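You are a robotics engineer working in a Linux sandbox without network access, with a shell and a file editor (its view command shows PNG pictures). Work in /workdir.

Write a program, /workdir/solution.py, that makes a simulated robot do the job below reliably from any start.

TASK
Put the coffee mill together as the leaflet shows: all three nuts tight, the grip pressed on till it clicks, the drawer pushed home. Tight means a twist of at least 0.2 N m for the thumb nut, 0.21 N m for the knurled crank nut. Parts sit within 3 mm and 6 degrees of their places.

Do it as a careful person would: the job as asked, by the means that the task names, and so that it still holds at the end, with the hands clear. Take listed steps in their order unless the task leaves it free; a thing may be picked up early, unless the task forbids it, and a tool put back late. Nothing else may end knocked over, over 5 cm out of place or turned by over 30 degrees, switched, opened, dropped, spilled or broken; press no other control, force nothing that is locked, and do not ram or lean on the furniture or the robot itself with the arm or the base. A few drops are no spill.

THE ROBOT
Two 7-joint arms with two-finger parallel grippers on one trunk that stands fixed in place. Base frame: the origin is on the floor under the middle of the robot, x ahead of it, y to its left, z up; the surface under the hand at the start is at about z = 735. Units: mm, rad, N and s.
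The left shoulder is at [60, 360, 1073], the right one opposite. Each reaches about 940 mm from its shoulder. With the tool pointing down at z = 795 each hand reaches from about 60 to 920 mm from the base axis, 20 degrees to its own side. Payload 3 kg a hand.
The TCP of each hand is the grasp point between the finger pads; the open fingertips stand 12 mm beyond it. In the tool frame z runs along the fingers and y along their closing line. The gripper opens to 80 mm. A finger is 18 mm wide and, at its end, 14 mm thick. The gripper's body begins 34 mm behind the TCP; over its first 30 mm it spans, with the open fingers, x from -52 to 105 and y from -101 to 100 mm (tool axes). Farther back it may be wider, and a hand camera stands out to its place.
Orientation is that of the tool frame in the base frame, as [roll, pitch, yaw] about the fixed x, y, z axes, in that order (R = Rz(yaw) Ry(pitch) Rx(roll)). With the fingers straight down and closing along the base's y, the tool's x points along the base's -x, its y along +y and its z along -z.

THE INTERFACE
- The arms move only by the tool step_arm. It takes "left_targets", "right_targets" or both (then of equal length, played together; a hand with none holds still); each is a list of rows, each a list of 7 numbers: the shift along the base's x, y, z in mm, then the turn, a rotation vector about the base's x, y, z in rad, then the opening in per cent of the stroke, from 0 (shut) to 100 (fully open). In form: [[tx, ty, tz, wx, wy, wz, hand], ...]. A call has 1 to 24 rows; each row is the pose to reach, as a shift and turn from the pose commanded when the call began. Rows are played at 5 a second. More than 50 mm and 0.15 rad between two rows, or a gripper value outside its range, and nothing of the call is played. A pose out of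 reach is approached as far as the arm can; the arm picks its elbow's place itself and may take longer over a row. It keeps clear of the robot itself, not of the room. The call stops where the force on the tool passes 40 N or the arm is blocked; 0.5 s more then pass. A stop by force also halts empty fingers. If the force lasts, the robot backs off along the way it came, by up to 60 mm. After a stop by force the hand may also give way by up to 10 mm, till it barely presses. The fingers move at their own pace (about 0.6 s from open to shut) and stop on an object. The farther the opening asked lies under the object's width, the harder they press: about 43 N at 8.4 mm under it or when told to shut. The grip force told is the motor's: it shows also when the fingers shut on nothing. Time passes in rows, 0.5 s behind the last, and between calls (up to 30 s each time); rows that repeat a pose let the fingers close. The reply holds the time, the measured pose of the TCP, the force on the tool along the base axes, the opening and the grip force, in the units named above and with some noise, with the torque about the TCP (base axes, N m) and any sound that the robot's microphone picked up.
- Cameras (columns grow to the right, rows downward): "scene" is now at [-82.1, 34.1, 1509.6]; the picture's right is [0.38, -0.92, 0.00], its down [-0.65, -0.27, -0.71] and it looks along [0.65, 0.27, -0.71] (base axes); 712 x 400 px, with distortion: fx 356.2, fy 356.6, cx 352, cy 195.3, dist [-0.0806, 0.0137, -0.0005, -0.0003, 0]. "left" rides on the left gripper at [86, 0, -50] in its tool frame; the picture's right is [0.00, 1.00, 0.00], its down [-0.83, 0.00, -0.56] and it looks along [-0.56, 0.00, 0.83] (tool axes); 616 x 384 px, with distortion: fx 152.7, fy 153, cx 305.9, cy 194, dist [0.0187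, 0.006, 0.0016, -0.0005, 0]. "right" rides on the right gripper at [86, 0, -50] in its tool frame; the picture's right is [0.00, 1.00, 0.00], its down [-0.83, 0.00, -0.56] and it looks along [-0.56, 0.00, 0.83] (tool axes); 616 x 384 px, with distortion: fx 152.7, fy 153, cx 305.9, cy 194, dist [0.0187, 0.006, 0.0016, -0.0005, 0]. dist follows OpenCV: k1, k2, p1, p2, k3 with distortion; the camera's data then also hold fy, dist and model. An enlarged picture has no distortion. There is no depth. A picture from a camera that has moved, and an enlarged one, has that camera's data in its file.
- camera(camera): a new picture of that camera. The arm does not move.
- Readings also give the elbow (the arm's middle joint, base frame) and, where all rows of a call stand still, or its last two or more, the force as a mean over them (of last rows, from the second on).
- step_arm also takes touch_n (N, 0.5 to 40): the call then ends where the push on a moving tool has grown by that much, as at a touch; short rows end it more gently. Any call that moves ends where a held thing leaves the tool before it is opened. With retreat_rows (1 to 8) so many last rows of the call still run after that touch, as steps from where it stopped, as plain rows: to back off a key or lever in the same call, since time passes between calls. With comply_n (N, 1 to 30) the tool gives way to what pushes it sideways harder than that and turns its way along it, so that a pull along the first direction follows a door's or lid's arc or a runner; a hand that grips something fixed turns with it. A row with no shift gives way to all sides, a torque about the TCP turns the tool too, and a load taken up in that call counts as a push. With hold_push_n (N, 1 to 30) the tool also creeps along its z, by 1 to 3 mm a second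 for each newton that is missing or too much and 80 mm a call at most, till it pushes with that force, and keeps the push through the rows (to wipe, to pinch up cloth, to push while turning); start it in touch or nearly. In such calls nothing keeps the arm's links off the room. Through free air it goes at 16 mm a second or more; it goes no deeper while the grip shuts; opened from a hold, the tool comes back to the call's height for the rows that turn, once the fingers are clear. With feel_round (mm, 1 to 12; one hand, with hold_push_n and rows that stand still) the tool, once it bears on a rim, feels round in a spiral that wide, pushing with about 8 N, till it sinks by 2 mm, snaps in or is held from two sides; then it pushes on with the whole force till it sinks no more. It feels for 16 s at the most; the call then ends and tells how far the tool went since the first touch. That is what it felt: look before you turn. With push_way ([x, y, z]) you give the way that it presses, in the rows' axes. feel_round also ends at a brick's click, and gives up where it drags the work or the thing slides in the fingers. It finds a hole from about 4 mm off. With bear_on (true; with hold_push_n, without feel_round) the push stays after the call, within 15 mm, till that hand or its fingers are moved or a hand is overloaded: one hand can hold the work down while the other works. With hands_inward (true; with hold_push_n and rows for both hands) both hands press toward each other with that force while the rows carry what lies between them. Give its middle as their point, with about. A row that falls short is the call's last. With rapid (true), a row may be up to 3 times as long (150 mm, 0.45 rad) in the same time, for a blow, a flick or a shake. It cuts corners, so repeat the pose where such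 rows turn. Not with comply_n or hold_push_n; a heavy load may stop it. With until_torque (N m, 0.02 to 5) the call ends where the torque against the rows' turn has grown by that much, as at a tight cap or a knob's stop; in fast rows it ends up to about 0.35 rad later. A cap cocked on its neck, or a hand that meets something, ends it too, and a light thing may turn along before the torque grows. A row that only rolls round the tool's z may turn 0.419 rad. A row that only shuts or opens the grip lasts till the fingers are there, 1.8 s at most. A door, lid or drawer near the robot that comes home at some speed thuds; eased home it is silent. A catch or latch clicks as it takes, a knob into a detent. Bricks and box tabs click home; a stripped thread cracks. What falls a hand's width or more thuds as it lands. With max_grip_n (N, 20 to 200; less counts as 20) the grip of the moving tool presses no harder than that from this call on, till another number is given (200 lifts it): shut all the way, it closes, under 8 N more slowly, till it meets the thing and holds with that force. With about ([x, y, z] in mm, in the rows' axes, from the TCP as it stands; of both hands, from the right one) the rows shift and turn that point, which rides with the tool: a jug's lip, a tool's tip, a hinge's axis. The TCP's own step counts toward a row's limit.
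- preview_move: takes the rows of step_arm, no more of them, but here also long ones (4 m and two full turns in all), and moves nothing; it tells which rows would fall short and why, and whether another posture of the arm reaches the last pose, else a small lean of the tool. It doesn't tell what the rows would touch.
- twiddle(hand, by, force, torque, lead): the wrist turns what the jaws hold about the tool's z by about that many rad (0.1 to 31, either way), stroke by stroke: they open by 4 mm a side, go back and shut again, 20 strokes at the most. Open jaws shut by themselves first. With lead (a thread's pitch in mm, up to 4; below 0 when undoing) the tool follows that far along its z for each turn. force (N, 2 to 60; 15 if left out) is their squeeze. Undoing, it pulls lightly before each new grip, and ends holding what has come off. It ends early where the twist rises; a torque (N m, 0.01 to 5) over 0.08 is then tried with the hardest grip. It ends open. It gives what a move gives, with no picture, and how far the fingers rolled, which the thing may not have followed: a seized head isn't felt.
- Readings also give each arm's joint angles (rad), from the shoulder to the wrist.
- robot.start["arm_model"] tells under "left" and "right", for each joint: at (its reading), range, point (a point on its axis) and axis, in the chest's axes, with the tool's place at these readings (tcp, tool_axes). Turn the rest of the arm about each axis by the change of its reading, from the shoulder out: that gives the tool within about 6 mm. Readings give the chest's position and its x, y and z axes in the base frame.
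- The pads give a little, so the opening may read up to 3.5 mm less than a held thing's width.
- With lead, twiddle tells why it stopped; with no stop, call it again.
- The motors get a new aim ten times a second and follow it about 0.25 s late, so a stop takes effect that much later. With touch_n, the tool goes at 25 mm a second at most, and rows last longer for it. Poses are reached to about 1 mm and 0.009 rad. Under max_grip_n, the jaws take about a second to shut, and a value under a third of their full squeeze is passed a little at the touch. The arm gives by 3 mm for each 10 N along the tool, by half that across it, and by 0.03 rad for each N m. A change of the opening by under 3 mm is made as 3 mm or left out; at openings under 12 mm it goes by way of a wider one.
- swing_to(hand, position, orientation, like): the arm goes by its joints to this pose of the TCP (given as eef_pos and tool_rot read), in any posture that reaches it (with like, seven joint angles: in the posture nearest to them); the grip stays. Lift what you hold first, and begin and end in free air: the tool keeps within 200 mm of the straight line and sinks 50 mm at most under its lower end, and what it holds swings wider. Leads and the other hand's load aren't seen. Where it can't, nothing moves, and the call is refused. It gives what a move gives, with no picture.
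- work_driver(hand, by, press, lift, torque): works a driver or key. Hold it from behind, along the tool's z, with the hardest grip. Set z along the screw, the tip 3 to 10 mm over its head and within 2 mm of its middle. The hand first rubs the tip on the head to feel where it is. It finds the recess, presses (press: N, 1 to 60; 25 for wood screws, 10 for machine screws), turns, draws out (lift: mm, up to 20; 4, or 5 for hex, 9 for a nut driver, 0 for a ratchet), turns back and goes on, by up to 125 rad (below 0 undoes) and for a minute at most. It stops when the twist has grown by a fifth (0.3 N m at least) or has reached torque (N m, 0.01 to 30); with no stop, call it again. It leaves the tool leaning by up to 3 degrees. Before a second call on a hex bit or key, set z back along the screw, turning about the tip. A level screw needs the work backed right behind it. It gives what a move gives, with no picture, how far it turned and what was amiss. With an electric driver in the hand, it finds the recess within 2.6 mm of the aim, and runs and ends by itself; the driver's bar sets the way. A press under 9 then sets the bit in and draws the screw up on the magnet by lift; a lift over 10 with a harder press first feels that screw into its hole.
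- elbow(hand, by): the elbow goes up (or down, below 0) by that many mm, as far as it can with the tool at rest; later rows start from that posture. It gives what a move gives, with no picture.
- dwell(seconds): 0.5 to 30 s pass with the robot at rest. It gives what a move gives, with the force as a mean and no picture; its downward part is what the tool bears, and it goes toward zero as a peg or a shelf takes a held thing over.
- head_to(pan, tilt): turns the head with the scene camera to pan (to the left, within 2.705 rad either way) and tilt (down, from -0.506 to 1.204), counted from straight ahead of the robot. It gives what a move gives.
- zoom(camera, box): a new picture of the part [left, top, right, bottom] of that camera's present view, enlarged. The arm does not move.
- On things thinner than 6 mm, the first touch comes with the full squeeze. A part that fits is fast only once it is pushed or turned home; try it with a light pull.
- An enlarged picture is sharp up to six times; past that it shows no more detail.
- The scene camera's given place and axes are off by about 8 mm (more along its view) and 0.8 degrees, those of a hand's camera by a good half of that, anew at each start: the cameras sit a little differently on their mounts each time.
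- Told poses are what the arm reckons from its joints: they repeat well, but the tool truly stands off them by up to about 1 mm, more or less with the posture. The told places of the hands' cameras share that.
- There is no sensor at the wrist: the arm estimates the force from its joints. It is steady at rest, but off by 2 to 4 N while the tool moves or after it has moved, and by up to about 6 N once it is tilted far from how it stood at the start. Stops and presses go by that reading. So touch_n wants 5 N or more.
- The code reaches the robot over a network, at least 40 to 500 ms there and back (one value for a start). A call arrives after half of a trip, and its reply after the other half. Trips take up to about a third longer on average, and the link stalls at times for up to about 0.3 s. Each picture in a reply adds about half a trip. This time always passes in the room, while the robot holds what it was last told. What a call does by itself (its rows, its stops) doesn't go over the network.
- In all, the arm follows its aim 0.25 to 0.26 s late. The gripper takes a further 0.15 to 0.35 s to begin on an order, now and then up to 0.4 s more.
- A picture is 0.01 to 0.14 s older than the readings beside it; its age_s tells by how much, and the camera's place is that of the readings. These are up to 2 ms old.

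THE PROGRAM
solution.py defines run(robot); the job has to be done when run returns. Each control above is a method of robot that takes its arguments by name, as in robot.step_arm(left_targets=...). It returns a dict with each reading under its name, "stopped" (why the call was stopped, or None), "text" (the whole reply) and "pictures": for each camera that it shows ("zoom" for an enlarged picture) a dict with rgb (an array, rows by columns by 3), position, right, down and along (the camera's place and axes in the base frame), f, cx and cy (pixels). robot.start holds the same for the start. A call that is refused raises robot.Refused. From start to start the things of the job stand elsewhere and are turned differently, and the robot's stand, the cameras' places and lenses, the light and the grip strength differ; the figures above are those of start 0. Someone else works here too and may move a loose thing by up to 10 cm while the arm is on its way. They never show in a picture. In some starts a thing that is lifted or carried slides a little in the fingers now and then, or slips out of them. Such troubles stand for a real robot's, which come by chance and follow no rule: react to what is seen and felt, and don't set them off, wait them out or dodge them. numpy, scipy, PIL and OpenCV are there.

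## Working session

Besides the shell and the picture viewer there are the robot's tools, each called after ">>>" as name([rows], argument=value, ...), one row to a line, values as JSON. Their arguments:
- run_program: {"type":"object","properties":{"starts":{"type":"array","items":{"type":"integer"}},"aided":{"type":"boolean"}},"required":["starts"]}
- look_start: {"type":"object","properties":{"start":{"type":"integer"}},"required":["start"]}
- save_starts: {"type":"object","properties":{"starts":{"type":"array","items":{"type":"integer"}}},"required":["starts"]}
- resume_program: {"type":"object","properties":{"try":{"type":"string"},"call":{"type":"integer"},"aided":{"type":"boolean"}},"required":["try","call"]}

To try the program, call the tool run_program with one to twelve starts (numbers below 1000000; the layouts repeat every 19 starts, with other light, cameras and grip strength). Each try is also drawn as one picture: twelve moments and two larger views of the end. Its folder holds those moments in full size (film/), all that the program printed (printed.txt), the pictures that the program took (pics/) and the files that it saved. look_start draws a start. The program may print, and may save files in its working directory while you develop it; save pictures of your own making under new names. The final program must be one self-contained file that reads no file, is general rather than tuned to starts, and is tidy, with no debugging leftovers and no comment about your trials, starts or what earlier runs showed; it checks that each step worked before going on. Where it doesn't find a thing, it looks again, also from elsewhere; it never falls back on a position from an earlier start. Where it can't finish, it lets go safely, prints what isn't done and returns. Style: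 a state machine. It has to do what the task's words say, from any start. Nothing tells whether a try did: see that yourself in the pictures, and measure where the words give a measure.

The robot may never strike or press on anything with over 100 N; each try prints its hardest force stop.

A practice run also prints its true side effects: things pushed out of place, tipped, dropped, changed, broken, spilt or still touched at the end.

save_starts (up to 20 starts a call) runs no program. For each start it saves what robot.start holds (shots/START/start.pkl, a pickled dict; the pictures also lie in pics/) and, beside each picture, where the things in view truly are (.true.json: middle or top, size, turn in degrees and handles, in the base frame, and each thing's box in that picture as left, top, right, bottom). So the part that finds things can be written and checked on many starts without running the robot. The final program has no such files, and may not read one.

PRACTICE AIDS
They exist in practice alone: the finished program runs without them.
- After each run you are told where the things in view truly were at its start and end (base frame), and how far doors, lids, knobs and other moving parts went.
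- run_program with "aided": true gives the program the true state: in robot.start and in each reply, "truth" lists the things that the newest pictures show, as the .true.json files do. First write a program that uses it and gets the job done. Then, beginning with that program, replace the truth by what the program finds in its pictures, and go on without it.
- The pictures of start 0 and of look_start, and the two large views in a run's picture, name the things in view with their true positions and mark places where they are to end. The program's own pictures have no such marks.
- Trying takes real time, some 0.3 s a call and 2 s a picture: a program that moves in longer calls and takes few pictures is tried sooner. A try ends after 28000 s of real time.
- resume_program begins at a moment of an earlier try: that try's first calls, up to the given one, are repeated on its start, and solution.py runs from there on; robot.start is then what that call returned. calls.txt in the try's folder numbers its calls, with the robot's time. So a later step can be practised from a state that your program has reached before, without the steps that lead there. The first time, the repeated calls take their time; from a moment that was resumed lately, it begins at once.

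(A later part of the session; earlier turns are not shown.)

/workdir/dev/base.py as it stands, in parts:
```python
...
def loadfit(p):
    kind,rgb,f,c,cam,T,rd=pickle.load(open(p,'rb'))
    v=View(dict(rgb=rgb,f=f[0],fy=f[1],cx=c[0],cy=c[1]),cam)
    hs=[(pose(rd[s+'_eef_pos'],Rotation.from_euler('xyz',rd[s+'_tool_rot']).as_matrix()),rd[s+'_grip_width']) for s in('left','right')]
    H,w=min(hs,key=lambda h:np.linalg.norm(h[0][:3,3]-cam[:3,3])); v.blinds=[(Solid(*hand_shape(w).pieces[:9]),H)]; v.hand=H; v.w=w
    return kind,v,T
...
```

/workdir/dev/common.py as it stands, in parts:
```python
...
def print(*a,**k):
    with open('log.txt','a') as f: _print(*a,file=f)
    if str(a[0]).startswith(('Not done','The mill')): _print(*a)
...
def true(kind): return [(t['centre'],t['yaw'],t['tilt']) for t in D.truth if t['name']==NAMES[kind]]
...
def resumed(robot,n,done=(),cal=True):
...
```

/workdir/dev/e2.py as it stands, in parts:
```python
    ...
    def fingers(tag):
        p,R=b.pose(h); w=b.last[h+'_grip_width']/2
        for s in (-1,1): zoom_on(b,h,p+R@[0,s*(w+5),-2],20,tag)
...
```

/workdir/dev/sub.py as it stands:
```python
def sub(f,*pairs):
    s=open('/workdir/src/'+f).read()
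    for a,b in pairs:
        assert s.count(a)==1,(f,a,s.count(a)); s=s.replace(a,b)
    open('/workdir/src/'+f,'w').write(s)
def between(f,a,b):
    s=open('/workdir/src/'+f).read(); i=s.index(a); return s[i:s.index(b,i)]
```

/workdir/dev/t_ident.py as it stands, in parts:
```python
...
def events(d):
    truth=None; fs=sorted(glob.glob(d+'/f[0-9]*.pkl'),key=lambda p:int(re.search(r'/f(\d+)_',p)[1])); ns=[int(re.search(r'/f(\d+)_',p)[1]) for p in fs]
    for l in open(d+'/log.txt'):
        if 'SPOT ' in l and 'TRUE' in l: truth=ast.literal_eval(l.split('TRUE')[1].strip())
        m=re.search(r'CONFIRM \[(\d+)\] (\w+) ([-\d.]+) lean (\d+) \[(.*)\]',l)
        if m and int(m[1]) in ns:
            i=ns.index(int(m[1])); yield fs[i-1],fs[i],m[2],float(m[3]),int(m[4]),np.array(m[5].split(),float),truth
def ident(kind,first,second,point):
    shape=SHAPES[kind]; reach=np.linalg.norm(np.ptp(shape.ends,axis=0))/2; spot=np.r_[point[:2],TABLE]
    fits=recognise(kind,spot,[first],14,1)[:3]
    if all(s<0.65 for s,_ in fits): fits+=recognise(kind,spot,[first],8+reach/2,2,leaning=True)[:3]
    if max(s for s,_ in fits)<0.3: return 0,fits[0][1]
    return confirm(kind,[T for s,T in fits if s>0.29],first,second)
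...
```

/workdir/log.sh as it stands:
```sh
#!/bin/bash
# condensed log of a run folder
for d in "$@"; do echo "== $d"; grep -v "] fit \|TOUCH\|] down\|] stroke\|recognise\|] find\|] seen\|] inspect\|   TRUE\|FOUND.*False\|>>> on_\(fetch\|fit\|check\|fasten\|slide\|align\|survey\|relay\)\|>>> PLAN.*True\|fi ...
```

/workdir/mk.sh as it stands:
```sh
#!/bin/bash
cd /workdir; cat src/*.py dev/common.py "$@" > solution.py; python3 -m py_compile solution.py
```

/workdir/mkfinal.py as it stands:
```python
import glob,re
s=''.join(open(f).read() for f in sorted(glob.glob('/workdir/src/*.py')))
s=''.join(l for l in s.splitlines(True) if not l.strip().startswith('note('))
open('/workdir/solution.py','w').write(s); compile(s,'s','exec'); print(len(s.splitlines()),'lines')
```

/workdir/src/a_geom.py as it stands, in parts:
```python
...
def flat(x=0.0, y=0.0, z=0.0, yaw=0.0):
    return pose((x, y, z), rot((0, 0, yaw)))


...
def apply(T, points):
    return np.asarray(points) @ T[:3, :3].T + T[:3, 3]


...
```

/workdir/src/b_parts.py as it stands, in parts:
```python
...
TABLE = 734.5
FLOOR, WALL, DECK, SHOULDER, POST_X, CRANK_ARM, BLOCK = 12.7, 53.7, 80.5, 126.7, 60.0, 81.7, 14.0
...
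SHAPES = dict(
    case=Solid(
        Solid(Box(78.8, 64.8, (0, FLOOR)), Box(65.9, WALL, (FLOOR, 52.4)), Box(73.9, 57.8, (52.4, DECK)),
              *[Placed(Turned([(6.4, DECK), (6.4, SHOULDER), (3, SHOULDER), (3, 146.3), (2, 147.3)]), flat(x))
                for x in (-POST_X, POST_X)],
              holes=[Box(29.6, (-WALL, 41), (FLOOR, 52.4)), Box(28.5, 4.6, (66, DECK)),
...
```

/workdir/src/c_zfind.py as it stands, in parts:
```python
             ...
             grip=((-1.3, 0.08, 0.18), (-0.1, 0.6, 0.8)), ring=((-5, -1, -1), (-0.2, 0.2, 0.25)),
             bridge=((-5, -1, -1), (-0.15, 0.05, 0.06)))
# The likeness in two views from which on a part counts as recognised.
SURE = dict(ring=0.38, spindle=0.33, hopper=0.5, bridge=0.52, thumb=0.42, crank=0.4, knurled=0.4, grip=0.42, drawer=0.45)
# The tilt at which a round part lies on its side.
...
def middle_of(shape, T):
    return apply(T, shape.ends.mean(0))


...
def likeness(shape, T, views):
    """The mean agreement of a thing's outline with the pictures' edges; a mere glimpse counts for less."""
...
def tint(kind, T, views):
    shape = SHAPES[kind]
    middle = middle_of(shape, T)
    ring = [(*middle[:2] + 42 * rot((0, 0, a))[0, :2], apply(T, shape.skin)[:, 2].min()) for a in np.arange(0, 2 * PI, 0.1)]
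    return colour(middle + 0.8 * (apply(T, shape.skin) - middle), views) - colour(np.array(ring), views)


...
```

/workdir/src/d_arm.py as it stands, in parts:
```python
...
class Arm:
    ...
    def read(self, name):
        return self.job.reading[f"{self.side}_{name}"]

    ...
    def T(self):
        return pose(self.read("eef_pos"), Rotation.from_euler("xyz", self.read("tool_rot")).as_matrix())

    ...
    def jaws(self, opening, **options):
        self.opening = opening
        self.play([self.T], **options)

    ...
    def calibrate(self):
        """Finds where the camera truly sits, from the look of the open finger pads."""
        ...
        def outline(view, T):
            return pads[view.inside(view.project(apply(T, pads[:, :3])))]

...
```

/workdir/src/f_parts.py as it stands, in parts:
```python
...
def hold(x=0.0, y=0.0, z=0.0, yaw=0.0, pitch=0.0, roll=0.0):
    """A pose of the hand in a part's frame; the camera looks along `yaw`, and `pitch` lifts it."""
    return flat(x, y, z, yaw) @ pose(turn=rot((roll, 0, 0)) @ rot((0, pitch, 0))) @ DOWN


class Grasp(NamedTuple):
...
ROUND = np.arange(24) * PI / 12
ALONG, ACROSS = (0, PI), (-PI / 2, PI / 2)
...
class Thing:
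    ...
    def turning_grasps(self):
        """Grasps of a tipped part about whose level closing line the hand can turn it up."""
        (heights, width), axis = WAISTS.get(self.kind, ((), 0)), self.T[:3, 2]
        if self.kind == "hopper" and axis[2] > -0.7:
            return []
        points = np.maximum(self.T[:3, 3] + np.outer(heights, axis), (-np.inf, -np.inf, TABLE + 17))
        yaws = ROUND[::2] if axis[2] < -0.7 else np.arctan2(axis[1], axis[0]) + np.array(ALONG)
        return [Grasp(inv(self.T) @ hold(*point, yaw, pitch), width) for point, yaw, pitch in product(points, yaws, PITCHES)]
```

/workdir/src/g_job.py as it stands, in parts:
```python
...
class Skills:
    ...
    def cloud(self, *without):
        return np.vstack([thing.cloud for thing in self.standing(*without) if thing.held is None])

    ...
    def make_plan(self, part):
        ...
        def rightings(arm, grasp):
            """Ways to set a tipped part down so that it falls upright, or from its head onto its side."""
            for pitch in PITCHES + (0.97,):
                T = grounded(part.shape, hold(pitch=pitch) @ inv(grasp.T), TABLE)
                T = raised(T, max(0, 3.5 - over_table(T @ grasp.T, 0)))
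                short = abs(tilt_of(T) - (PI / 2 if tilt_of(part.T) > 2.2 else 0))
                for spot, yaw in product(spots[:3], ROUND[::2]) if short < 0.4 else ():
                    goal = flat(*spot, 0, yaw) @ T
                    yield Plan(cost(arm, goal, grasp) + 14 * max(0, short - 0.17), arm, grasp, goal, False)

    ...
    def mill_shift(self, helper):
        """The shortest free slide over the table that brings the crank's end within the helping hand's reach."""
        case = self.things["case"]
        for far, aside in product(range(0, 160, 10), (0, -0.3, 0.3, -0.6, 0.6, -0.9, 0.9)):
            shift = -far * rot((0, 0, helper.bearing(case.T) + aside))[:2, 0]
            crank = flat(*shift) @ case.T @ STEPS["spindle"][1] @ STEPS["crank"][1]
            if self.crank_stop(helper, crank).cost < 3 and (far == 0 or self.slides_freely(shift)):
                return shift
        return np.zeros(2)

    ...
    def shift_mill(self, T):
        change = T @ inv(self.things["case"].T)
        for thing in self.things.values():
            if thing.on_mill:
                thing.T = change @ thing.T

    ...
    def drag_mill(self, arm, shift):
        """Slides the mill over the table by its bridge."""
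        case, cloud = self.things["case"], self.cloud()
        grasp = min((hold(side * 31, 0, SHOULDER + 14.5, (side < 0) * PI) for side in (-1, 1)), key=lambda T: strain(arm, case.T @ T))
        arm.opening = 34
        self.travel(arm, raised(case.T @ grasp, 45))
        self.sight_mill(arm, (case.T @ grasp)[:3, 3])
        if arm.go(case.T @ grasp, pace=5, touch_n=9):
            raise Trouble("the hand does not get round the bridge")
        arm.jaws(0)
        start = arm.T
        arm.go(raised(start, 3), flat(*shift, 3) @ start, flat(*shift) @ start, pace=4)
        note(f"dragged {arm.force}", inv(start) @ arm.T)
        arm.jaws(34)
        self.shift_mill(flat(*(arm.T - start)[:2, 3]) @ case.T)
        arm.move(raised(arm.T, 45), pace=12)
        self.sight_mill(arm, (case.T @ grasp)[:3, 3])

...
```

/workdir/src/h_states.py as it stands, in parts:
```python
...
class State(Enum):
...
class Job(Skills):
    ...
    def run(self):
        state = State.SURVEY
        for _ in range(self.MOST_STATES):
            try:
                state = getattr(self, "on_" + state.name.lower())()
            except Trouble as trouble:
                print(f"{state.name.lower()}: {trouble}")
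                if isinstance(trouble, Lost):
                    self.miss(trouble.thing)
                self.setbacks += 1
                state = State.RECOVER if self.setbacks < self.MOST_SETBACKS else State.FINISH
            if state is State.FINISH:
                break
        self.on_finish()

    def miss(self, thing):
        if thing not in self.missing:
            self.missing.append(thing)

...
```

```bash
cd /workdir && cat > dev/t_ident2.py <<'E'
exec(open('/workdir/dev/t_ident.py').read().split("if __name__")[0])
kind=sys.argv[1]
for d in sys.argv[2:]:
    for a,b,k,s0,l0,p,truth in events(d):
        if k!=kind: continue
        V=[loadfit(a)[1],loadfit(b)[1]]; print(b,truth)
        def note(tag,T):
            if tag.startswith('confirm') and float(tag.split()[2])>0.27:
                sh=SHAPES[kind]
                print('   ',tag[8:],middle_of(sh,T).round(),'like',[round(likeness(sh,T,[v]),2) for v in V],'tint',[tint(kind,T,[v]).round(2) for v in V],'n',sum(len(v.outline(sh,T,1.0)) for v in V))
        ident(kind,*V,p)
E
python3 dev/t_ident2.py crank runs/044_start30 2>&1 | cut -c1-200 | uniq | awk '!s[substr($0,1,42)]++'; grep -l "CONFIRM.*crank" runs/*/log.txt
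```

```text
runs/044_start30/f339_crank.pkl [([492.0, 224.0, 742.0], -109.0, 171)]
    crank 0.50 0.05 lean 170 [493. 223. 741.] like [np.float32(0.58), np.float32(0.55)] tint [array([-0.03, -0.11, -0.13]), array([-0.43, -0.11, -0.12])] n 967
    crank 0.55 0 lean 170 [493. 223. 741.] like [np.float32(0.59), np.float32(0.55)] tint [array([-0.03, -0.11, -0.13]), array([-0.43, -0.11, -0.12])] n 964
    crank 0.54 0 lean 170 [492. 223. 741.] like [np.float32(0.58), np.float32(0.55)] tint [array([-0.03, -0.11, -0.13]), array([-0.43, -0.11, -0.12])] n 965
    crank 0.35 0.05 lean 12 [494. 226. 758.] like [np.float32(0.49), np.float32(0.4)] tint [array([-0.01, -0.11, -0.13]), array([-0.45, -0.11, -0.12])] n 1144
    crank 0.53 0 lean 170 [492. 224. 741.] like [np.float32(0.58), np.float32(0.53)] tint [array([-0.03, -0.11, -0.13]), array([-0.43, -0.11, -0.12])] n 967
runs/044_start30/f355_crank.pkl [([473.0, 229.0, 745.0], -113.0, 90)]
    crank 0.38 0.05 lean 88 [474. 229. 744.] like [np.float32(0.63), np.float32(0.42)] tint [array([-0.15, -0.07, -0.09]), array([-0.14,  0.03,  0.02])] n 1024
runs/044_start30/f371_crank.pkl [([473.0, 229.0, 745.0], -113.0, 90)]
    crank 0.46 0.09768512917958105 lean 90 [473. 228. 743.] like [np.float32(0.63), np.float32(0.55)] tint [array([-0.31, -0.08, -0.1 ]), array([-0.2 , -0.12, -0.13])] n 903
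    crank 0.43 0.05 lean 90 [473. 229. 745.] like [np.float32(0.64), np.float32(0.46)] tint [array([-0.33, -0.08, -0.09]), array([-0.21, -0.12, -0.12])] n 901
    crank 0.41 0.05 lean 90 [473. 229. 745.] like [np.float32(0.64), np.float32(0.45)] tint [array([-0.34, -0.08, -0.09]), array([-0.21, -0.13, -0.12])] n 901
    crank 0.35 0.09881852547493206 lean 92 [459. 236. 742.] like [np.float32(0.45), np.float32(0.45)] tint [array([-0.44, -0.06, -0.08]), array([-0.41, -0.07, -0.08])] n 1060
    crank 0.40 0.05 lean 92 [458. 236. 745.] like [np.float32(0.45), np.float32(0.46)] tint [array([-0.44, -0.05, -0.08]), array([-0.41, -0.07, -0.08])] n 1060
runs/044_start30/f389_crank.pkl [([456.0, 235.0, 745.0], -113.0, 90)]
    crank 0.42 0.05 lean 91 [456. 235. 745.] like [np.float32(0.54), np.float32(0.43)] tint [array([-0.22, -0.07, -0.07]), array([-0.18, -0.01, -0.03])] n 1086
    crank 0.35 0.05 lean 170 [444. 239. 744.] like [np.float32(0.45), np.float32(0.4)] tint [array([-0.45, -0.08, -0.07]), array([-0.56, -0.07, -0.03])] n 961
    crank 0.36 0 lean 169 [443. 238. 741.] like [np.float32(0.45), np.float32(0.36)] tint [array([-0.48, -0.06, -0.05]), array([-0.53, -0.06, -0.05])] n 948
    crank 0.31 0 lean 171 [445. 241. 741.] like [np.float32(0.44), np.float32(0.31)] tint [array([-0.53, -0.08, -0.08]), array([-0.58, -0.05, -0.02])] n 962
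    crank 0.28 0 lean 169 [436. 220. 741.] like [np.float32(0.41), np.float32(0.27)] tint [array([-0.48,  0.  ,  0.01]), array([-0.58, -0.01, -0.01])] n 936
    crank 0.33 0 lean 171 [445. 241. 741.] like [np.float32(0.45), np.float32(0.31)] tint [array([-0.52, -0.08, -0.08]), array([-0.58, -0.06, -0.03])] n 963
runs/044_start30/f406_crank.pkl [([542.0, 152.0, 745.0], -130.0, 90)]
    crank 0.40 0.05 lean 94 [540. 153. 744.] like [np.float32(0.46), np.float32(0.44)] tint [array([-0.22, -0.09, -0.06]), array([-0.48, -0.08, -0.05])] n 1064
    crank 0.32 0.05 lean 172 [531. 159. 744.] like [np.float32(0.36), np.float32(0.38)] tint [array([-0.46, -0.09, -0.06]), array([-0.57, -0.07, -0.04])] n 964
    crank 0.31 0 lean 0 [530. 160. 748.] like [np.float32(0.31), np.float32(0.33)] tint [array([-0.48, -0.03, -0.05]), array([-0.58, -0.06, -0.02])] n 1155
    crank 0.33 0 lean 169 [533. 161. 741.] like [np.float32(0.37), np.float32(0.32)] tint [array([-0.47, -0.07, -0.07]), array([-0.57, -0.07, -0.05])] n 949
runs/044_start30/f422_crank.pkl [([542.0, 152.0, 745.0], -130.0, 90)]
    crank 0.28 0 lean 0 [528. 159. 748.] like [np.float32(0.28), np.float32(0.28)] tint [array([-0.48, -0.02, -0.04]), array([-0.58, -0.04,  0.  ])] n 1153
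    crank 0.32 0 lean 171 [516. 140. 741.] like [np.float32(0.31), np.float32(0.32)] tint [array([-0.44, -0.  ,  0.01]), array([-0.58, -0.  , -0.01])] n 935
    crank 0.34 0 lean 169 [530. 159. 741.] like [np.float32(0.34), np.float32(0.37)] tint [array([-0.47, -0.04, -0.05]), array([-0.58, -0.07, -0.04])] n 941
runs/044_start30/f499_crank.pkl [([542.0, 152.0, 745.0], -130.0, 90)]
runs/044_start30/f504_crank.pkl [([542.0, 152.0, 745.0], -130.0, 90)]
    crank 0.29 0.05 lean 88 [859. 421. 745.] like [np.float32(0.42), np.float32(0.33)] tint [array([-0.11, -0.01, -0.  ]), array([ 0.01, -0.01, -0.  ])] n 892
    crank 0.34 0.05 lean 20 [883. 406. 767.] like [np.float32(0.37), np.float32(0.37)] tint [array([-0.94,  0.38,  0.49]), array([-0.98,  0.39,  0.48])] n 1135
    crank 0.38 0 lean 170 [881. 405. 741.] like [np.float32(0.38), np.float32(0.35)] tint [array([-0.9 ,  0.38,  0.46]), array([-0.95,  0.38,  0.47])] n 930
    crank 0.29 0.05 lean 19 [885. 405. 755.] like [np.float32(0.31), np.float32(0.33)] tint [array([-0.89,  0.41,  0.49]), array([-0.9 ,  0.41,  0.47])] n 1144
    crank 0.30 0 lean 170 [884. 405. 741.] like [np.float32(0.35), np.float32(0.27)] tint [array([-0.91,  0.42,  0.49]), array([-0.96,  0.4 ,  0.48])] n 826
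runs/040_start10/log.txt
runs/040_start12/log.txt
runs/040_start14/log.txt
runs/040_start15/log.txt
runs/040_start9/log.txt
runs/041_start30/log.txt
runs/042_start11/log.txt
runs/042_start17/log.txt
runs/042_start3/log.txt
runs/044_start30/log.txt
runs/044_start46/log.txt
```

```bash
cd /workdir && python3 - <<'E'
exec(open('dev/sub.py').read())
sub('c_zfind.py',('''             bridge=((-5, -1, -1), (-0.15, 0.05, 0.06)))''','''             bridge=((-5, -1, -1), (-0.15, 0.05, 0.06)), crank=((-5, -1, -1), (1, 0.18, 0.25)))'''),
('crank=0.4, knurled','crank=0.37, knurled'))
sub('f_parts.py',('''        if self.kind == "hopper" and axis[2] > -0.7:
            return []
        points = np.maximum(self.T[:3, 3] + np.outer(heights, axis), (-np.inf, -np.inf, TABLE + 17))
        yaws = ROUND[::2] if axis[2] < -0.7 else np.arctan2(axis[1], axis[0]) + np.array(ALONG)
''','''        yaws = ROUND[::2] if axis[2] < -0.7 else np.arctan2(axis[1], axis[0]) + np.array(ALONG)
        if self.kind == "hopper" and axis[2] > -0.7:
            return []
        if self.kind == "crank" and abs(axis[2]) < 0.3:
            pin = apply(self.T, (CRANK_ARM, 0, 20))
            return [Grasp(inv(self.T) @ hold(*pin[:2], TABLE + 14, yaw), 8) for yaw in yaws]
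        points = np.maximum(self.T[:3, 3] + np.outer(heights, axis), (-np.inf, -np.inf, TABLE + 17))
'''))
sub('g_job.py',('''if short < 0.4 else ():''','''if short < (0.65 if part.kind == "crank" else 0.4) else ():'''))
E
cat > dev/e_crank.py <<'E'
def run(robot):
    j=resumed(robot,30,done=('ring','spindle','hopper','bridge','thumb1','thumb2'),cal=False)
    for a in j.arms:
        a.jaws(80); print('cal',a.calibrate())
    c=true('case')[0]; j.shift_mill(flat(*c[0][:2],TABLE,np.radians(c[1])))
    j.miss(j.things['crank']); j.unfinished=None
    j.on_survey=lambda: State.CHOOSE
    j.run()
E
./mk.sh dev/trace.py dev/e_crank.py; sed -n '343,347p' runs/044_start30/calls.txt
```

```text
343 1096.1 s step_arm
344 1097.0 s step_arm
345 1098.7 s step_arm
346 1102.6 s step_arm
347 1102.8 s zoom
```

>>> resume_program(try="044_start30", call=345, aided=true)

```text
start 30: the program ran to its end; ended at 2033 s after 403 calls; force stops 0; side effects: none; picture: runs/047_start30/film.png
truly, at the start (base frame, mm): coffee mill case middle [524.0, 401.0, 808.0], turned 176.0 degrees; ring burr middle [561.0, 647.0, 748.0], turned -58.0 degrees; burr spindle middle [581.0, 528.0, 804.0], turned -93.0 degrees; brass mill hopper middle [730.0, 454.0, 757.0], turned -11.0 degrees; bearing bridge middle [460.0, 674.0, 740.0], turned -83.0 degrees; mill crank middle [629.0, 287.0, 748.0], turned 3.0 degrees; wooden mill drawer middle [726.0, -96.0, 754.0], turned 35.0 degrees; thumb nut middle [638.0, 184.0, 742.0], turned -81.0 degrees; thumb nut middle [456.0, 142.0, 742.0], turned 102.0 degrees; knurled crank nut middle [693.0, 148.0, 745.0], turned -164.0 degrees; crank grip middle [696.0, 340.0, 752.0], turned 69.0 degrees; spindle block middle [581.0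, 528.0, 742.0], turned -93.0 degrees; table up button middle [395.0, -60.0, 692.0], slid to -0.0 (shut 0.0, open 2.0); table down button middle [395.0, -103.0, 692.0], slid to -0.0 (shut 0.0, open 2.0)
truly, at the end (base frame, mm): coffee mill case middle [524.0, 399.0, 808.0], turned 176.0 degrees; ring burr middle [524.0, 399.0, 814.0], turned -4.0 degrees; burr spindle middle [523.0, 400.0, 852.0], turned 167.0 degrees; brass mill hopper middle [524.0, 399.0, 837.0], turned 124.0 degrees; bearing bridge middle [523.0, 400.0, 866.0], turned -4.0 degrees; mill crank middle [482.0, 403.0, 904.0], turned 176.0 degrees; wooden mill drawer middle [526.0, 421.0, 766.0], turned 176.0 degrees; thumb nut middle [584.0, 395.0, 878.0], turned -63.0 degrees; thumb nut middle [464.0, 404.0, 878.0], turned 133.0 degrees; knurled crank nut middle [521.0, 400.0, 913.0], turned -15.0 degrees; crank grip middle [439.0, 406.0, 915.0], turned 101.0 degrees
truly, parts that move: table up button slides from 0 (shut) to 2 (open) mm: -0 at the start, -0 to -0 on the way, -0 at the end; table down button slides from 0 (shut) to 2 (open) mm: -0 at the start, -0 to -0 on the way, -0 at the end; sit-stand table top slides from 0 (shut) to 400 (open) mm: -0 at the start, -0 to -0 on the way, -0 at the end
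The mill is put together.
```

```bash
cd /workdir && N=400 W=190 ./log.sh runs/047_start30 | grep -v "] confirm"
```

```text
== runs/047_start30
cal True
cal True
>>> on_search None t 1104.7 w None call 14
   SPOT 19 crank [473.02 229.05] TRUE [([473.0, 229.0, 745.0], -113.0, 90)]
   CONFIRM [24] crank 0.46 lean 89 [474. 228. 744.]
   SPOTTED True [476.83 269.66 745.93] yaw -110.57 tilt [-89.15   4.25] [473.58 227.93 744.22]
>>> PLAN crank 10.7 right False [81.4  -6.19 20.08] yaw -92.73 tilt [ 0.   89.25]
   ! 27 elbow ['right hand out of reach, approached as far as the arm can: row 1']
>>> on_search crank t 1230.4 w 20.8 call 46
   SPOT 51 crank [ 564.14 -163.24] TRUE [([571.0, -160.0, 748.0], 121.0, 0)]
   CONFIRM [56] crank 0.58 lean 0 [ 571. -160.  748.]
   SPOTTED True [ 591.66 -193.77  734.79] yaw 120.85 tilt [-0.02 -0.01] [ 571.33 -159.73  748.29]
   ! 70 step_arm ['heard: thud', 'stopped in row 14 (left hand): the held thing left the tool; the commanded pose is now the measured one']
fit: the left arm did not arrive (stopped in row 14 (left hand): the held thing left the tool; the commanded pose is now the measured one)
>>> on_recover crank t 1331.7 w 0.0 call 70
>>> on_search crank t 1334.3 w 10.0 call 72
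   SPOT 77 crank [518.11 109.67] TRUE [([516.0, 78.0, 748.0], -172.0, 0)]
   CONFIRM [82] crank 0.56 lean 0 [516.  77. 748.]
   SPOTTED True [555.21  83.04 734.93] yaw -171.53 tilt [-0.  0.] [515.99  77.2  748.43]
   [130] swung [1.112, 0.354, -0.037, 1.972, 0.401, -0.094, -0.353] [ 444.3  267.6 1074.3] yaw 58.73 tilt [  0.36 128.32]
   [303] crank off -74.0 [523.47 398.26 891.54] yaw -110.05 tilt [ 0.01 -0.01]
   [312] crank off -0.2 [522.25 399.17 891.39] yaw 176.26 tilt [0.02 0.03]
   [339] pressed 13 [1.4 0.3 1.9] False [-0.46  0.91  0.69] yaw 0.01 tilt [-0.   -0.08]
   [340] pressed 20 [3.5 1.5 2.8] True [0.08 0.79 2.29] yaw 0.01 tilt [-0.29 -0.42]
>>> PLAN drawer 1.9 right False [ 0. 35. 30.] yaw 90.00 tilt [0. 0.]
   ! 347 elbow ['right hand out of reach, approached as far as the arm can: row 1']
   [390] pushed 7 [-0.52 -0.34 -0.33] yaw 0.29 tilt [-0.29 -0.09]
   [399] crank off -0.1 [522.25 399.15 891.27] yaw 176.21 tilt [-0.01  0.01]
>>> on_finish None t 2021.7 w 41.5 call 399
The mill is put together.
```

```bash
cd /workdir
cat src/a_geom.py src/c_see.py
```

```text
from contextlib import suppress
from enum import Enum, auto
from functools import cached_property
from itertools import product
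from typing import NamedTuple

import numpy as np
import cv2
from numpy.linalg import inv
from scipy.spatial import ConvexHull, cKDTree
from scipy.spatial.transform import Rotation

PI = np.pi


class Trouble(Exception):
    """A step did not go as meant."""


# ---------------------------------------------------------------- poses

def rot(vector):
    return Rotation.from_rotvec(vector).as_matrix()


def rotvec(matrix):
    return Rotation.from_matrix(matrix).as_rotvec()


def pose(place=(0, 0, 0), turn=None):
    T = np.eye(4)
    T[:3, 3] = place
    if turn is not None:
        T[:3, :3] = turn
    return T


def flat(x=0.0, y=0.0, z=0.0, yaw=0.0):
    return pose((x, y, z), rot((0, 0, yaw)))


def nudge(change):
    return pose(change[:3], rot(change[3:]))


def apply(T, points):
    return np.asarray(points) @ T[:3, :3].T + T[:3, 3]


def raised(T, height):
    return flat(z=height) @ T


def yaw_of(T):
    return np.arctan2(T[1, 0] - T[0, 1], T[0, 0] + T[1, 1])


def tilt_of(T):
    return np.arccos(np.clip(T[2, 2], -1, 1))


def wrap(angle, period=2 * PI):
    return (angle + period / 2) % period - period / 2


def unit(v):
    return v / (np.linalg.norm(v, axis=-1, keepdims=True) + 1e-12)


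DOWN = pose(turn=np.diag([-1.0, 1.0, -1.0]))


# ---------------------------------------------------------------- solids

def segment(a, b, gap):
    """Points along a straight edge, each with the edge's direction."""
    a, b = np.asarray(a, float), np.asarray(b, float)
    n = max(1, round(np.linalg.norm(b - a) / gap))
    along = (np.arange(n)[:, None] + 0.5) / n
    return np.hstack([a + along * (b - a), np.tile(unit(b - a), (n, 1))])


def carry(T, edges):
    return np.hstack([apply(T, edges[:, :3]), edges[:, 3:6] @ T[:3, :3].T])


class Box:
    """A box; a single number for an axis stands for plus and minus that."""

    def __init__(self, x, y, z):
        self.ends = np.array([(-a, a) if np.isscalar(a) else a for a in (x, y, z)], float).T

    def distance(self, P):
        d = np.maximum(self.ends[0] - P, P - self.ends[1])
        return np.maximum(np.maximum(d[..., 0], d[..., 1]), d[..., 2])

    def edges(self, eye, gap):
        found = []
        for k in range(3):
            for i, j in ((0, 0), (0, 1), (1, 0), (1, 1)):
                ends = self.ends.copy()
                ends[:, k - 1], ends[:, k - 2] = ends[i, k - 1], ends[j, k - 2]
                found.append(segment(*ends, gap))
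        return np.vstack(found)


class Turned:
    """A solid of revolution from (radius, height) corners; `smooth` lists the rounded ones."""

    def __init__(self, corners, smooth=()):
        self.r, self.z = np.array(corners, float).T
        self.smooth, wide = smooth, self.r.max()
        self.ends = np.array([(-wide, -wide, self.z[0]), (wide, wide, self.z[-1])])

    def distance(self, P):
        z = P[..., 2]
        radius = np.interp(z, self.z + 1e-6 * np.arange(len(self.z)), self.r)
        return np.maximum(np.hypot(P[..., 0], P[..., 1]) - radius,
                          np.maximum(self.z[0] - z, z - self.z[-1]))

    def edges(self, eye, gap):
        far, side = max(np.hypot(eye[0], eye[1]), 1e-6), np.arctan2(eye[1], eye[0])
        r, z = np.r_[0, self.r, 0], np.r_[self.z[0], self.z, self.z[-1]]
        outward, upward = np.diff(z), -np.diff(r)
        found = []
        for i in range(1, len(r) - 1):
            n = max(10, int(2 * PI * r[i] / gap))
            a = (np.arange(n) + 0.5) * 2 * PI / n
            if i - 1 in self.smooth:
                facing = [outward[k] * (far * np.cos(a - side) - r[i]) + upward[k] * (eye[2] - z[i]) > 0
                          for k in (i - 1, i)]
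                a = a[facing[0] != facing[1]]
            c, s = np.cos(a), np.sin(a)
            found.append(np.c_[r[i] * c, r[i] * s, z[i] + 0 * c, -s, c, 0 * c])
            graze = (r[i] - upward[i] * (eye[2] - z[i]) / outward[i]) / far if outward[i] > 0 else 1
            if abs(graze) < 1:
                for b in (side - np.arccos(graze), side + np.arccos(graze)):
                    found.append(segment(*[(r[j] * np.cos(b), r[j] * np.sin(b), z[j]) for j in (i, i + 1)], gap))
        return np.vstack(found)


class Placed:
    """A solid at a pose."""

    def __init__(self, solid, at):
        self.solid, self.at, self.back = solid, at, inv(at)
        points = apply(at, corners_of(solid))
        self.ends = np.array([points.min(0), points.max(0)])

    def distance(self, P):
        return self.solid.distance(apply(self.back, P))

    def edges(self, eye, gap):
        return carry(self.at, self.solid.edges(apply(self.back, eye), gap))


def corners_of(solid):
    return np.array(list(product(*solid.ends.T)))


def rod(radius, bottom, top):
    return Turned([(radius, bottom), (radius, top)])


class Solid:
    """A union of pieces with holes cut into it."""

    def __init__(self, *pieces, holes=()):
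        self.pieces, self.holes = pieces, holes
        corners = np.vstack([piece.ends for piece in pieces])
        self.ends = np.array([corners.min(0), corners.max(0)])
        self.mesh = max(4, np.ptp(self.ends, axis=0).max() / 40)

    def distance(self, P):
        d = np.min([piece.distance(P) for piece in self.pieces], 0)
        for hole in self.holes:
            d = np.maximum(d, -hole.distance(P))
        return d

    def edges(self, eye, gap):
        """The creases and outlines that lie on the solid's surface."""
        found = []
        ring = np.arange(8)[:, None] * PI / 4 + 0.1
        for piece in (*self.pieces, *self.holes):
            E = piece.edges(eye, gap)
            u = unit(np.cross(E[:, 3:], (0.3, 0.5, 0.8)))[:, None]
            v = np.cross(E[:, None, 3:], u)
            inside = (self.distance(E[:, None, :3] + 0.2 * (u * np.cos(ring) + v * np.sin(ring))) < 0).sum(1)
            flush = (inside == 4) & (isinstance(piece, Box) or piece in self.holes)
            found.append(E[(inside > 0) & (inside < 8) & ~flush])
        return np.vstack(found)

    def hides(self, P, eye):
        """Which points lie behind the solid, seen from the eye."""
        steps = np.r_[np.arange(0.5, 6, 0.5), np.arange(6, 40, 1.2), np.arange(40, 190, 2.5)]
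        rays = P[:, None] + unit(eye - P)[:, None] * steps[:, None]
        blocked = ((rays > self.ends[0]) & (rays < self.ends[1])).all(2)
        blocked &= steps < np.linalg.norm(eye - P, axis=1)[:, None]
        blocked[blocked] = self.distance(rays[blocked]) < -0.1
        return blocked.any(1)

    def outline(self, eye, gap):
        E = self.edges(eye, gap)
        return E[~self.hides(E[:, :3], eye)]

    @cached_property
    def skin(self):
        """Points all over the surface."""
        gap = self.mesh
        P = np.stack(np.meshgrid(*[np.arange(low - 1, high + gap, gap) for low, high in self.ends.T]), -1).reshape(-1, 3)
        P = P[abs(self.distance(P)) < 0.6 * gap]
        for _ in range(3):
            slope = np.stack([self.distance(P + step) - self.distance(P - step) for step in 0.01 * np.eye(3)], -1)
            P = P - self.distance(P)[:, None] * unit(slope)
        return P[abs(self.distance(P)) < 0.5]


# ---------------------------------------------------------------- seeing

class View:
    """A picture with its camera's pose; `blinds` are (solid, pose) pairs that may hide things."""

    def __init__(self, picture, camera=None, blinds=()):
        self.f = np.array([picture["f"], picture.get("fy", picture["f"])])
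        self.centre = np.array([picture["cx"], picture["cy"]])
        self.dist = np.array(picture.get("dist", np.zeros(5)), float)
        self.rgb = picture["rgb"]
        self.size = np.array(self.rgb.shape[1::-1])
        self.T = camera_pose(picture) if camera is None else camera
        self.blinds = list(blinds)
        self.image = cv2.GaussianBlur(self.rgb.astype(np.float32), (0, 0), 0.7)
        self.fields, self.mask, self.masked = {}, np.ones(self.rgb.shape[:2], np.uint8), 0

    @property
    def matrix(self):
        return np.array([(self.f[0], 0, self.centre[0]), (0, self.f[1], self.centre[1]), (0, 0, 1)]) @ inv(self.T)[:3]

    def project(self, P):
        q = apply(self.matrix, P)
        return q[..., :2] / np.maximum(q[..., 2:], 1e-3)

    def scale(self, point):
        """Pixels for each mm at a point."""
        return self.f[0] / max(apply(inv(self.T), point)[2], 1.0)

    def inside(self, pixels, margin=3):
        return ((pixels > margin) & (pixels < self.size - 1 - margin)).all(-1)

    def across(self, edges):
        """Pixels of edge points and the unit normals there."""
        pixels = self.project(edges[:, :3])
        along = unit(self.project(edges[:, :3] + 0.1 * edges[:, 3:]) - pixels)
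        return pixels, np.c_[along[:, 1], -along[:, 0]]

    def outline(self, shape, T, gap):
        eye = self.T[:3, 3]
        E = shape.outline(apply(inv(T), eye), gap)
        P = apply(T, E[:, :3])
        keep = self.inside(self.project(P))
        for solid, place in self.blinds:
            keep[keep] = ~solid.hides(apply(inv(place), P[keep]), apply(inv(place), eye))
        return E[keep]

    def unhidden(self):
        """Ones for the pixels that no blind covers."""
        for solid, place in self.blinds[self.masked:]:
            pixels = self.project(apply(place, solid.skin))
            dots = np.ones_like(self.mask)
            dots[tuple(pixels[self.inside(pixels, 0)].astype(int).T[::-1])] = 0
            size = min(int(solid.mesh * self.scale(apply(place, solid.ends.mean(0)))) + 2, 40)
            self.mask &= cv2.erode(dots, np.ones((size, size)))
        self.masked = len(self.blinds)
        return self.mask

    def seek(self, pixels, normals, reach):
        """How far along its normal the best image edge lies from each pixel, and its contrast."""
        d = np.arange(-reach - 1, reach + 1.01, 0.5)
        along = np.c_[-normals[:, 1], normals[:, 0]]
        line = (pixels[:, None] + normals[:, None] * d[:, None])
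        strip = np.mean([sample(self.image, line + k * along[:, None], cv2.INTER_CUBIC) for k in (-2, 0, 2)], 0)
        slope = np.linalg.norm(strip[:, 2:] - strip[:, :-2], axis=2)
        a, b, c = slope[:, :-2], slope[:, 1:-1], slope[:, 2:]
        peak = (b > a) & (b >= c) & (b > 3)
        offset = d[2:-2] + 0.25 * (a - c) / np.minimum(a - 2 * b + c, -1e-6) * peak
        best = (peak * b / (b + 15) * np.exp(-0.5 * (offset / (0.6 * reach)) ** 2)).argmax(1)
        each = np.arange(len(best))
        return offset[each, best], (b * peak)[each, best]

    def field(self, blur):
        blur = 2.0 ** (round(2 * np.log2(max(blur, 0.7))) / 2)
        if blur not in self.fields:
            self.fields[blur] = edge_field(self.rgb, blur)
        return self.fields[blur]


def edge_field(image, blur):
    """Edge strength (0 to 1) times the cosine and sine of twice the edge normal's angle."""
    soft = cv2.GaussianBlur(image.astype(np.float32), (0, 0), max(0.7, blur / 2))
    gx, gy = (cv2.Sobel(soft, cv2.CV_32F, *d, scale=max(1, blur / 1.4) / 8) for d in ((1, 0), (0, 1)))
    xx, yy, xy = (gx * gx).sum(2), (gy * gy).sum(2), (gx * gy).sum(2)
    return cv2.GaussianBlur(np.dstack([xx - yy, 2 * xy]) / (xx + yy + 40)[..., None], (0, 0), blur / 2)


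def doubled(normals):
    return np.c_[normals[:, 0] ** 2 - normals[:, 1] ** 2, 2 * normals[:, 0] * normals[:, 1]].astype(np.float32)


def camera_pose(picture):
    u, _, v = np.linalg.svd(np.array([picture["right"], picture["down"], picture["along"]]).T)
    return pose(picture["position"], u @ v)


def sample(image, pixels, how=cv2.INTER_LINEAR):
    pixels = pixels.astype(np.float32)
    return cv2.remap(image, pixels[..., 0], pixels[..., 1], how, borderMode=cv2.BORDER_CONSTANT)


def agreement(view, edges, shifts, blur):
    """For each shift of the edges, the sum of their agreement with the picture's edges."""
    seen = sample(view.field(blur), view.project(edges[None, :, :3] + shifts[:, None]))
    return np.einsum("spk,pk->s", seen, doubled(view.across(edges)[1]))


def snap(outline, T, views, spread, reaches, pivot=None):
    """Moves pose T till the edges from outline(view, T) lie on the pictures' edges.

    `spread` is how far each of the six degrees of freedom may be off, about the frame `pivot`.
    Returns the pose and the share of the edge points that met an edge.
    """
    pivot = T if pivot is None else pivot
    start, back, x = T, inv(pivot), np.zeros(6)
    tiny = np.diag([1e-2] * 3 + [1e-4] * 3)
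    prior = np.diag(np.asarray(spread, float) ** -2)

    def placed(change):
        return pivot @ nudge(change) @ back @ start

    for k, reach in enumerate(reaches):
        if k in (0, 2):
            outlines = [outline(view, placed(x)) for view in views]
        rows, gaps, weights = [], [], []
        for view, E in zip(views, outlines):
            if len(E):
                pixels, normals = view.across(carry(placed(x), E))
                offset, contrast = view.seek(pixels, normals, reach)
                rows.append(np.array([((view.project(apply(placed(x + d), E[:, :3])) - pixels) * normals).sum(1) / d.sum()
                                      for d in tiny]).T)
                gaps.append(offset)
                weights.append(contrast / (contrast + 8))
        if not rows:
            return start, 0.0
        J, gap, weight = np.vstack(rows), np.concatenate(gaps), np.concatenate(weights)
        change = np.zeros(6)
        for soft in np.geomspace(reach, max(0.7, reach / 4), 8):
            w = weight / (1 + ((gap - J @ change) / soft) ** 2) ** 2 / 4
            change = np.linalg.solve(J.T @ (J * w[:, None]) + prior, J.T @ (w * gap) - prior @ x)
        x = x + change
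    met = (abs(gap - J @ change) < 1.2) & (weight > 0.35)
    return placed(x), float(met.mean())


def refine(shape, T, views, spread, pivot=None, reaches=(8, 5, 4, 3, 2.5)):
    def outline(view, place):
        return view.outline(shape, place, max(0.5, 4.5 / view.scale(place[:3, 3])))
    return snap(outline, T, views, spread, reaches, pivot)


def search(shape, T, views, axes, span, grain, turns=(np.eye(4),)):
    """For each pose turn @ T its best shift by up to `span` along two axes; the best come first."""
    steps = np.arange(-span, span + grain / 2, grain)
    shifts = np.stack(np.meshgrid(steps, steps), -1).reshape(-1, 2) @ np.asarray(axes, float)
    found = []
    for turn in turns:
        place, total, count = turn @ T, np.zeros(len(shifts)), 0
        for view in views:
            E = carry(place, view.outline(shape, place, 2.5 * grain))
            if len(E):
                total += agreement(view, E, shifts, grain * view.scale(place[:3, 3]))
                count += len(E)
        found.append((total.max() / (count + 5), pose(shifts[total.argmax()]) @ place))
    return [place for _, place in sorted(found, key=lambda pair: -pair[0])]


def best_fit(shape, starts, views, spread, pivot=None):
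    return max((refine(shape, T, views, spread, pivot) for T in starts), key=lambda fit: fit[1])


def about(T, vector):
    """A turn by a rotation vector given in frame T, about its origin."""
    return T @ pose(turn=rot(vector)) @ inv(T)
```

```bash
cd /workdir && python3 - <<'E'
exec(open('dev/sub.py').read())
sub('a_geom.py',('''from contextlib import suppress
''','''"""Puts the coffee mill together in the leaflet's order.

The parts are found and measured by fitting their outlines to the hand cameras' pictures. A state machine
(`Job`, at the end) fetches, fits, fastens and checks one part after the other, and looks again for any
part that was moved or has left the fingers. Lengths are in mm, poses are 4 x 4 matrices in the base frame.
"""
from contextlib import suppress
'''),('''import numpy as np
import cv2
''','''import cv2
import numpy as np
'''))
sub('h_states.py',('''            except Trouble as trouble:''','''            except (Trouble, ValueError) as trouble:'''))
E
python3 mkfinal.py && cp solution.py final_v1.py && grep -n "note\b\|print(\|open(\|pickle\|truth" solution.py; awk 'length>140' solution.py | wc -l
python3 - <<'E'
import ast,re
s=open('/workdir/solution.py').read(); t=ast.parse(s)
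names=[n.name for n in ast.walk(t) if isinstance(n,(ast.FunctionDef,ast.ClassDef))]
names+=[x.id for n in t.body if isinstance(n,ast.Assign) for tg in n.targets for x in ast.walk(tg) if isinstance(x,ast.Name)]
print([n for n in set(names) if len(re.findall(r'\b'+n+r'\b',s))<2 and not n.startswith('on_')])
for f in ast.walk(t):
    if isinstance(f,ast.FunctionDef):
        st={x.id for x in ast.walk(f) if isinstance(x,ast.Name) and isinstance(x.ctx,ast.Store)}|{a.arg for a in f.args.args}
        ld={x.id for x in ast.walk(f) if isinstance(x,ast.Name) and isinstance(x.ctx,ast.Load)}
        if st-ld-{'_','self'}: print(f.name,st-ld-{'_','self'})
E
```

```text
2102 lines
1948:                print(f"{state.name.lower()}: {trouble}")
2083:                print(f"search: the {thing.kind} is not to be found")
2098:        print("Not done: " + ", ".join(undone) if undone else "The mill is put together.")
1
[]
edges {'eye'}
outline {'eye'}
drag_mill {'cloud'}
```

```bash
cd /workdir && python3 - <<'E'
exec(open('dev/sub.py').read())
sub('g_job.py',('''        case, cloud = self.things["case"], self.cloud()
        grasp = min((hold(side * 31''','''        case = self.things["case"]
        grasp = min((hold(side * 31'''))
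E
python3 mkfinal.py && cp solution.py final_v1.py; awk 'length>140{print FILENAME": "FNR": "$0}' src/*.py | grep -v "note("
```

```text
2102 lines
src/h_states.py: 66:         loose = [thing for thing in self.standing() if thing.handling and not thing.on_mill and (thing.kind != "spindle" or tipped(thing.T))]
```

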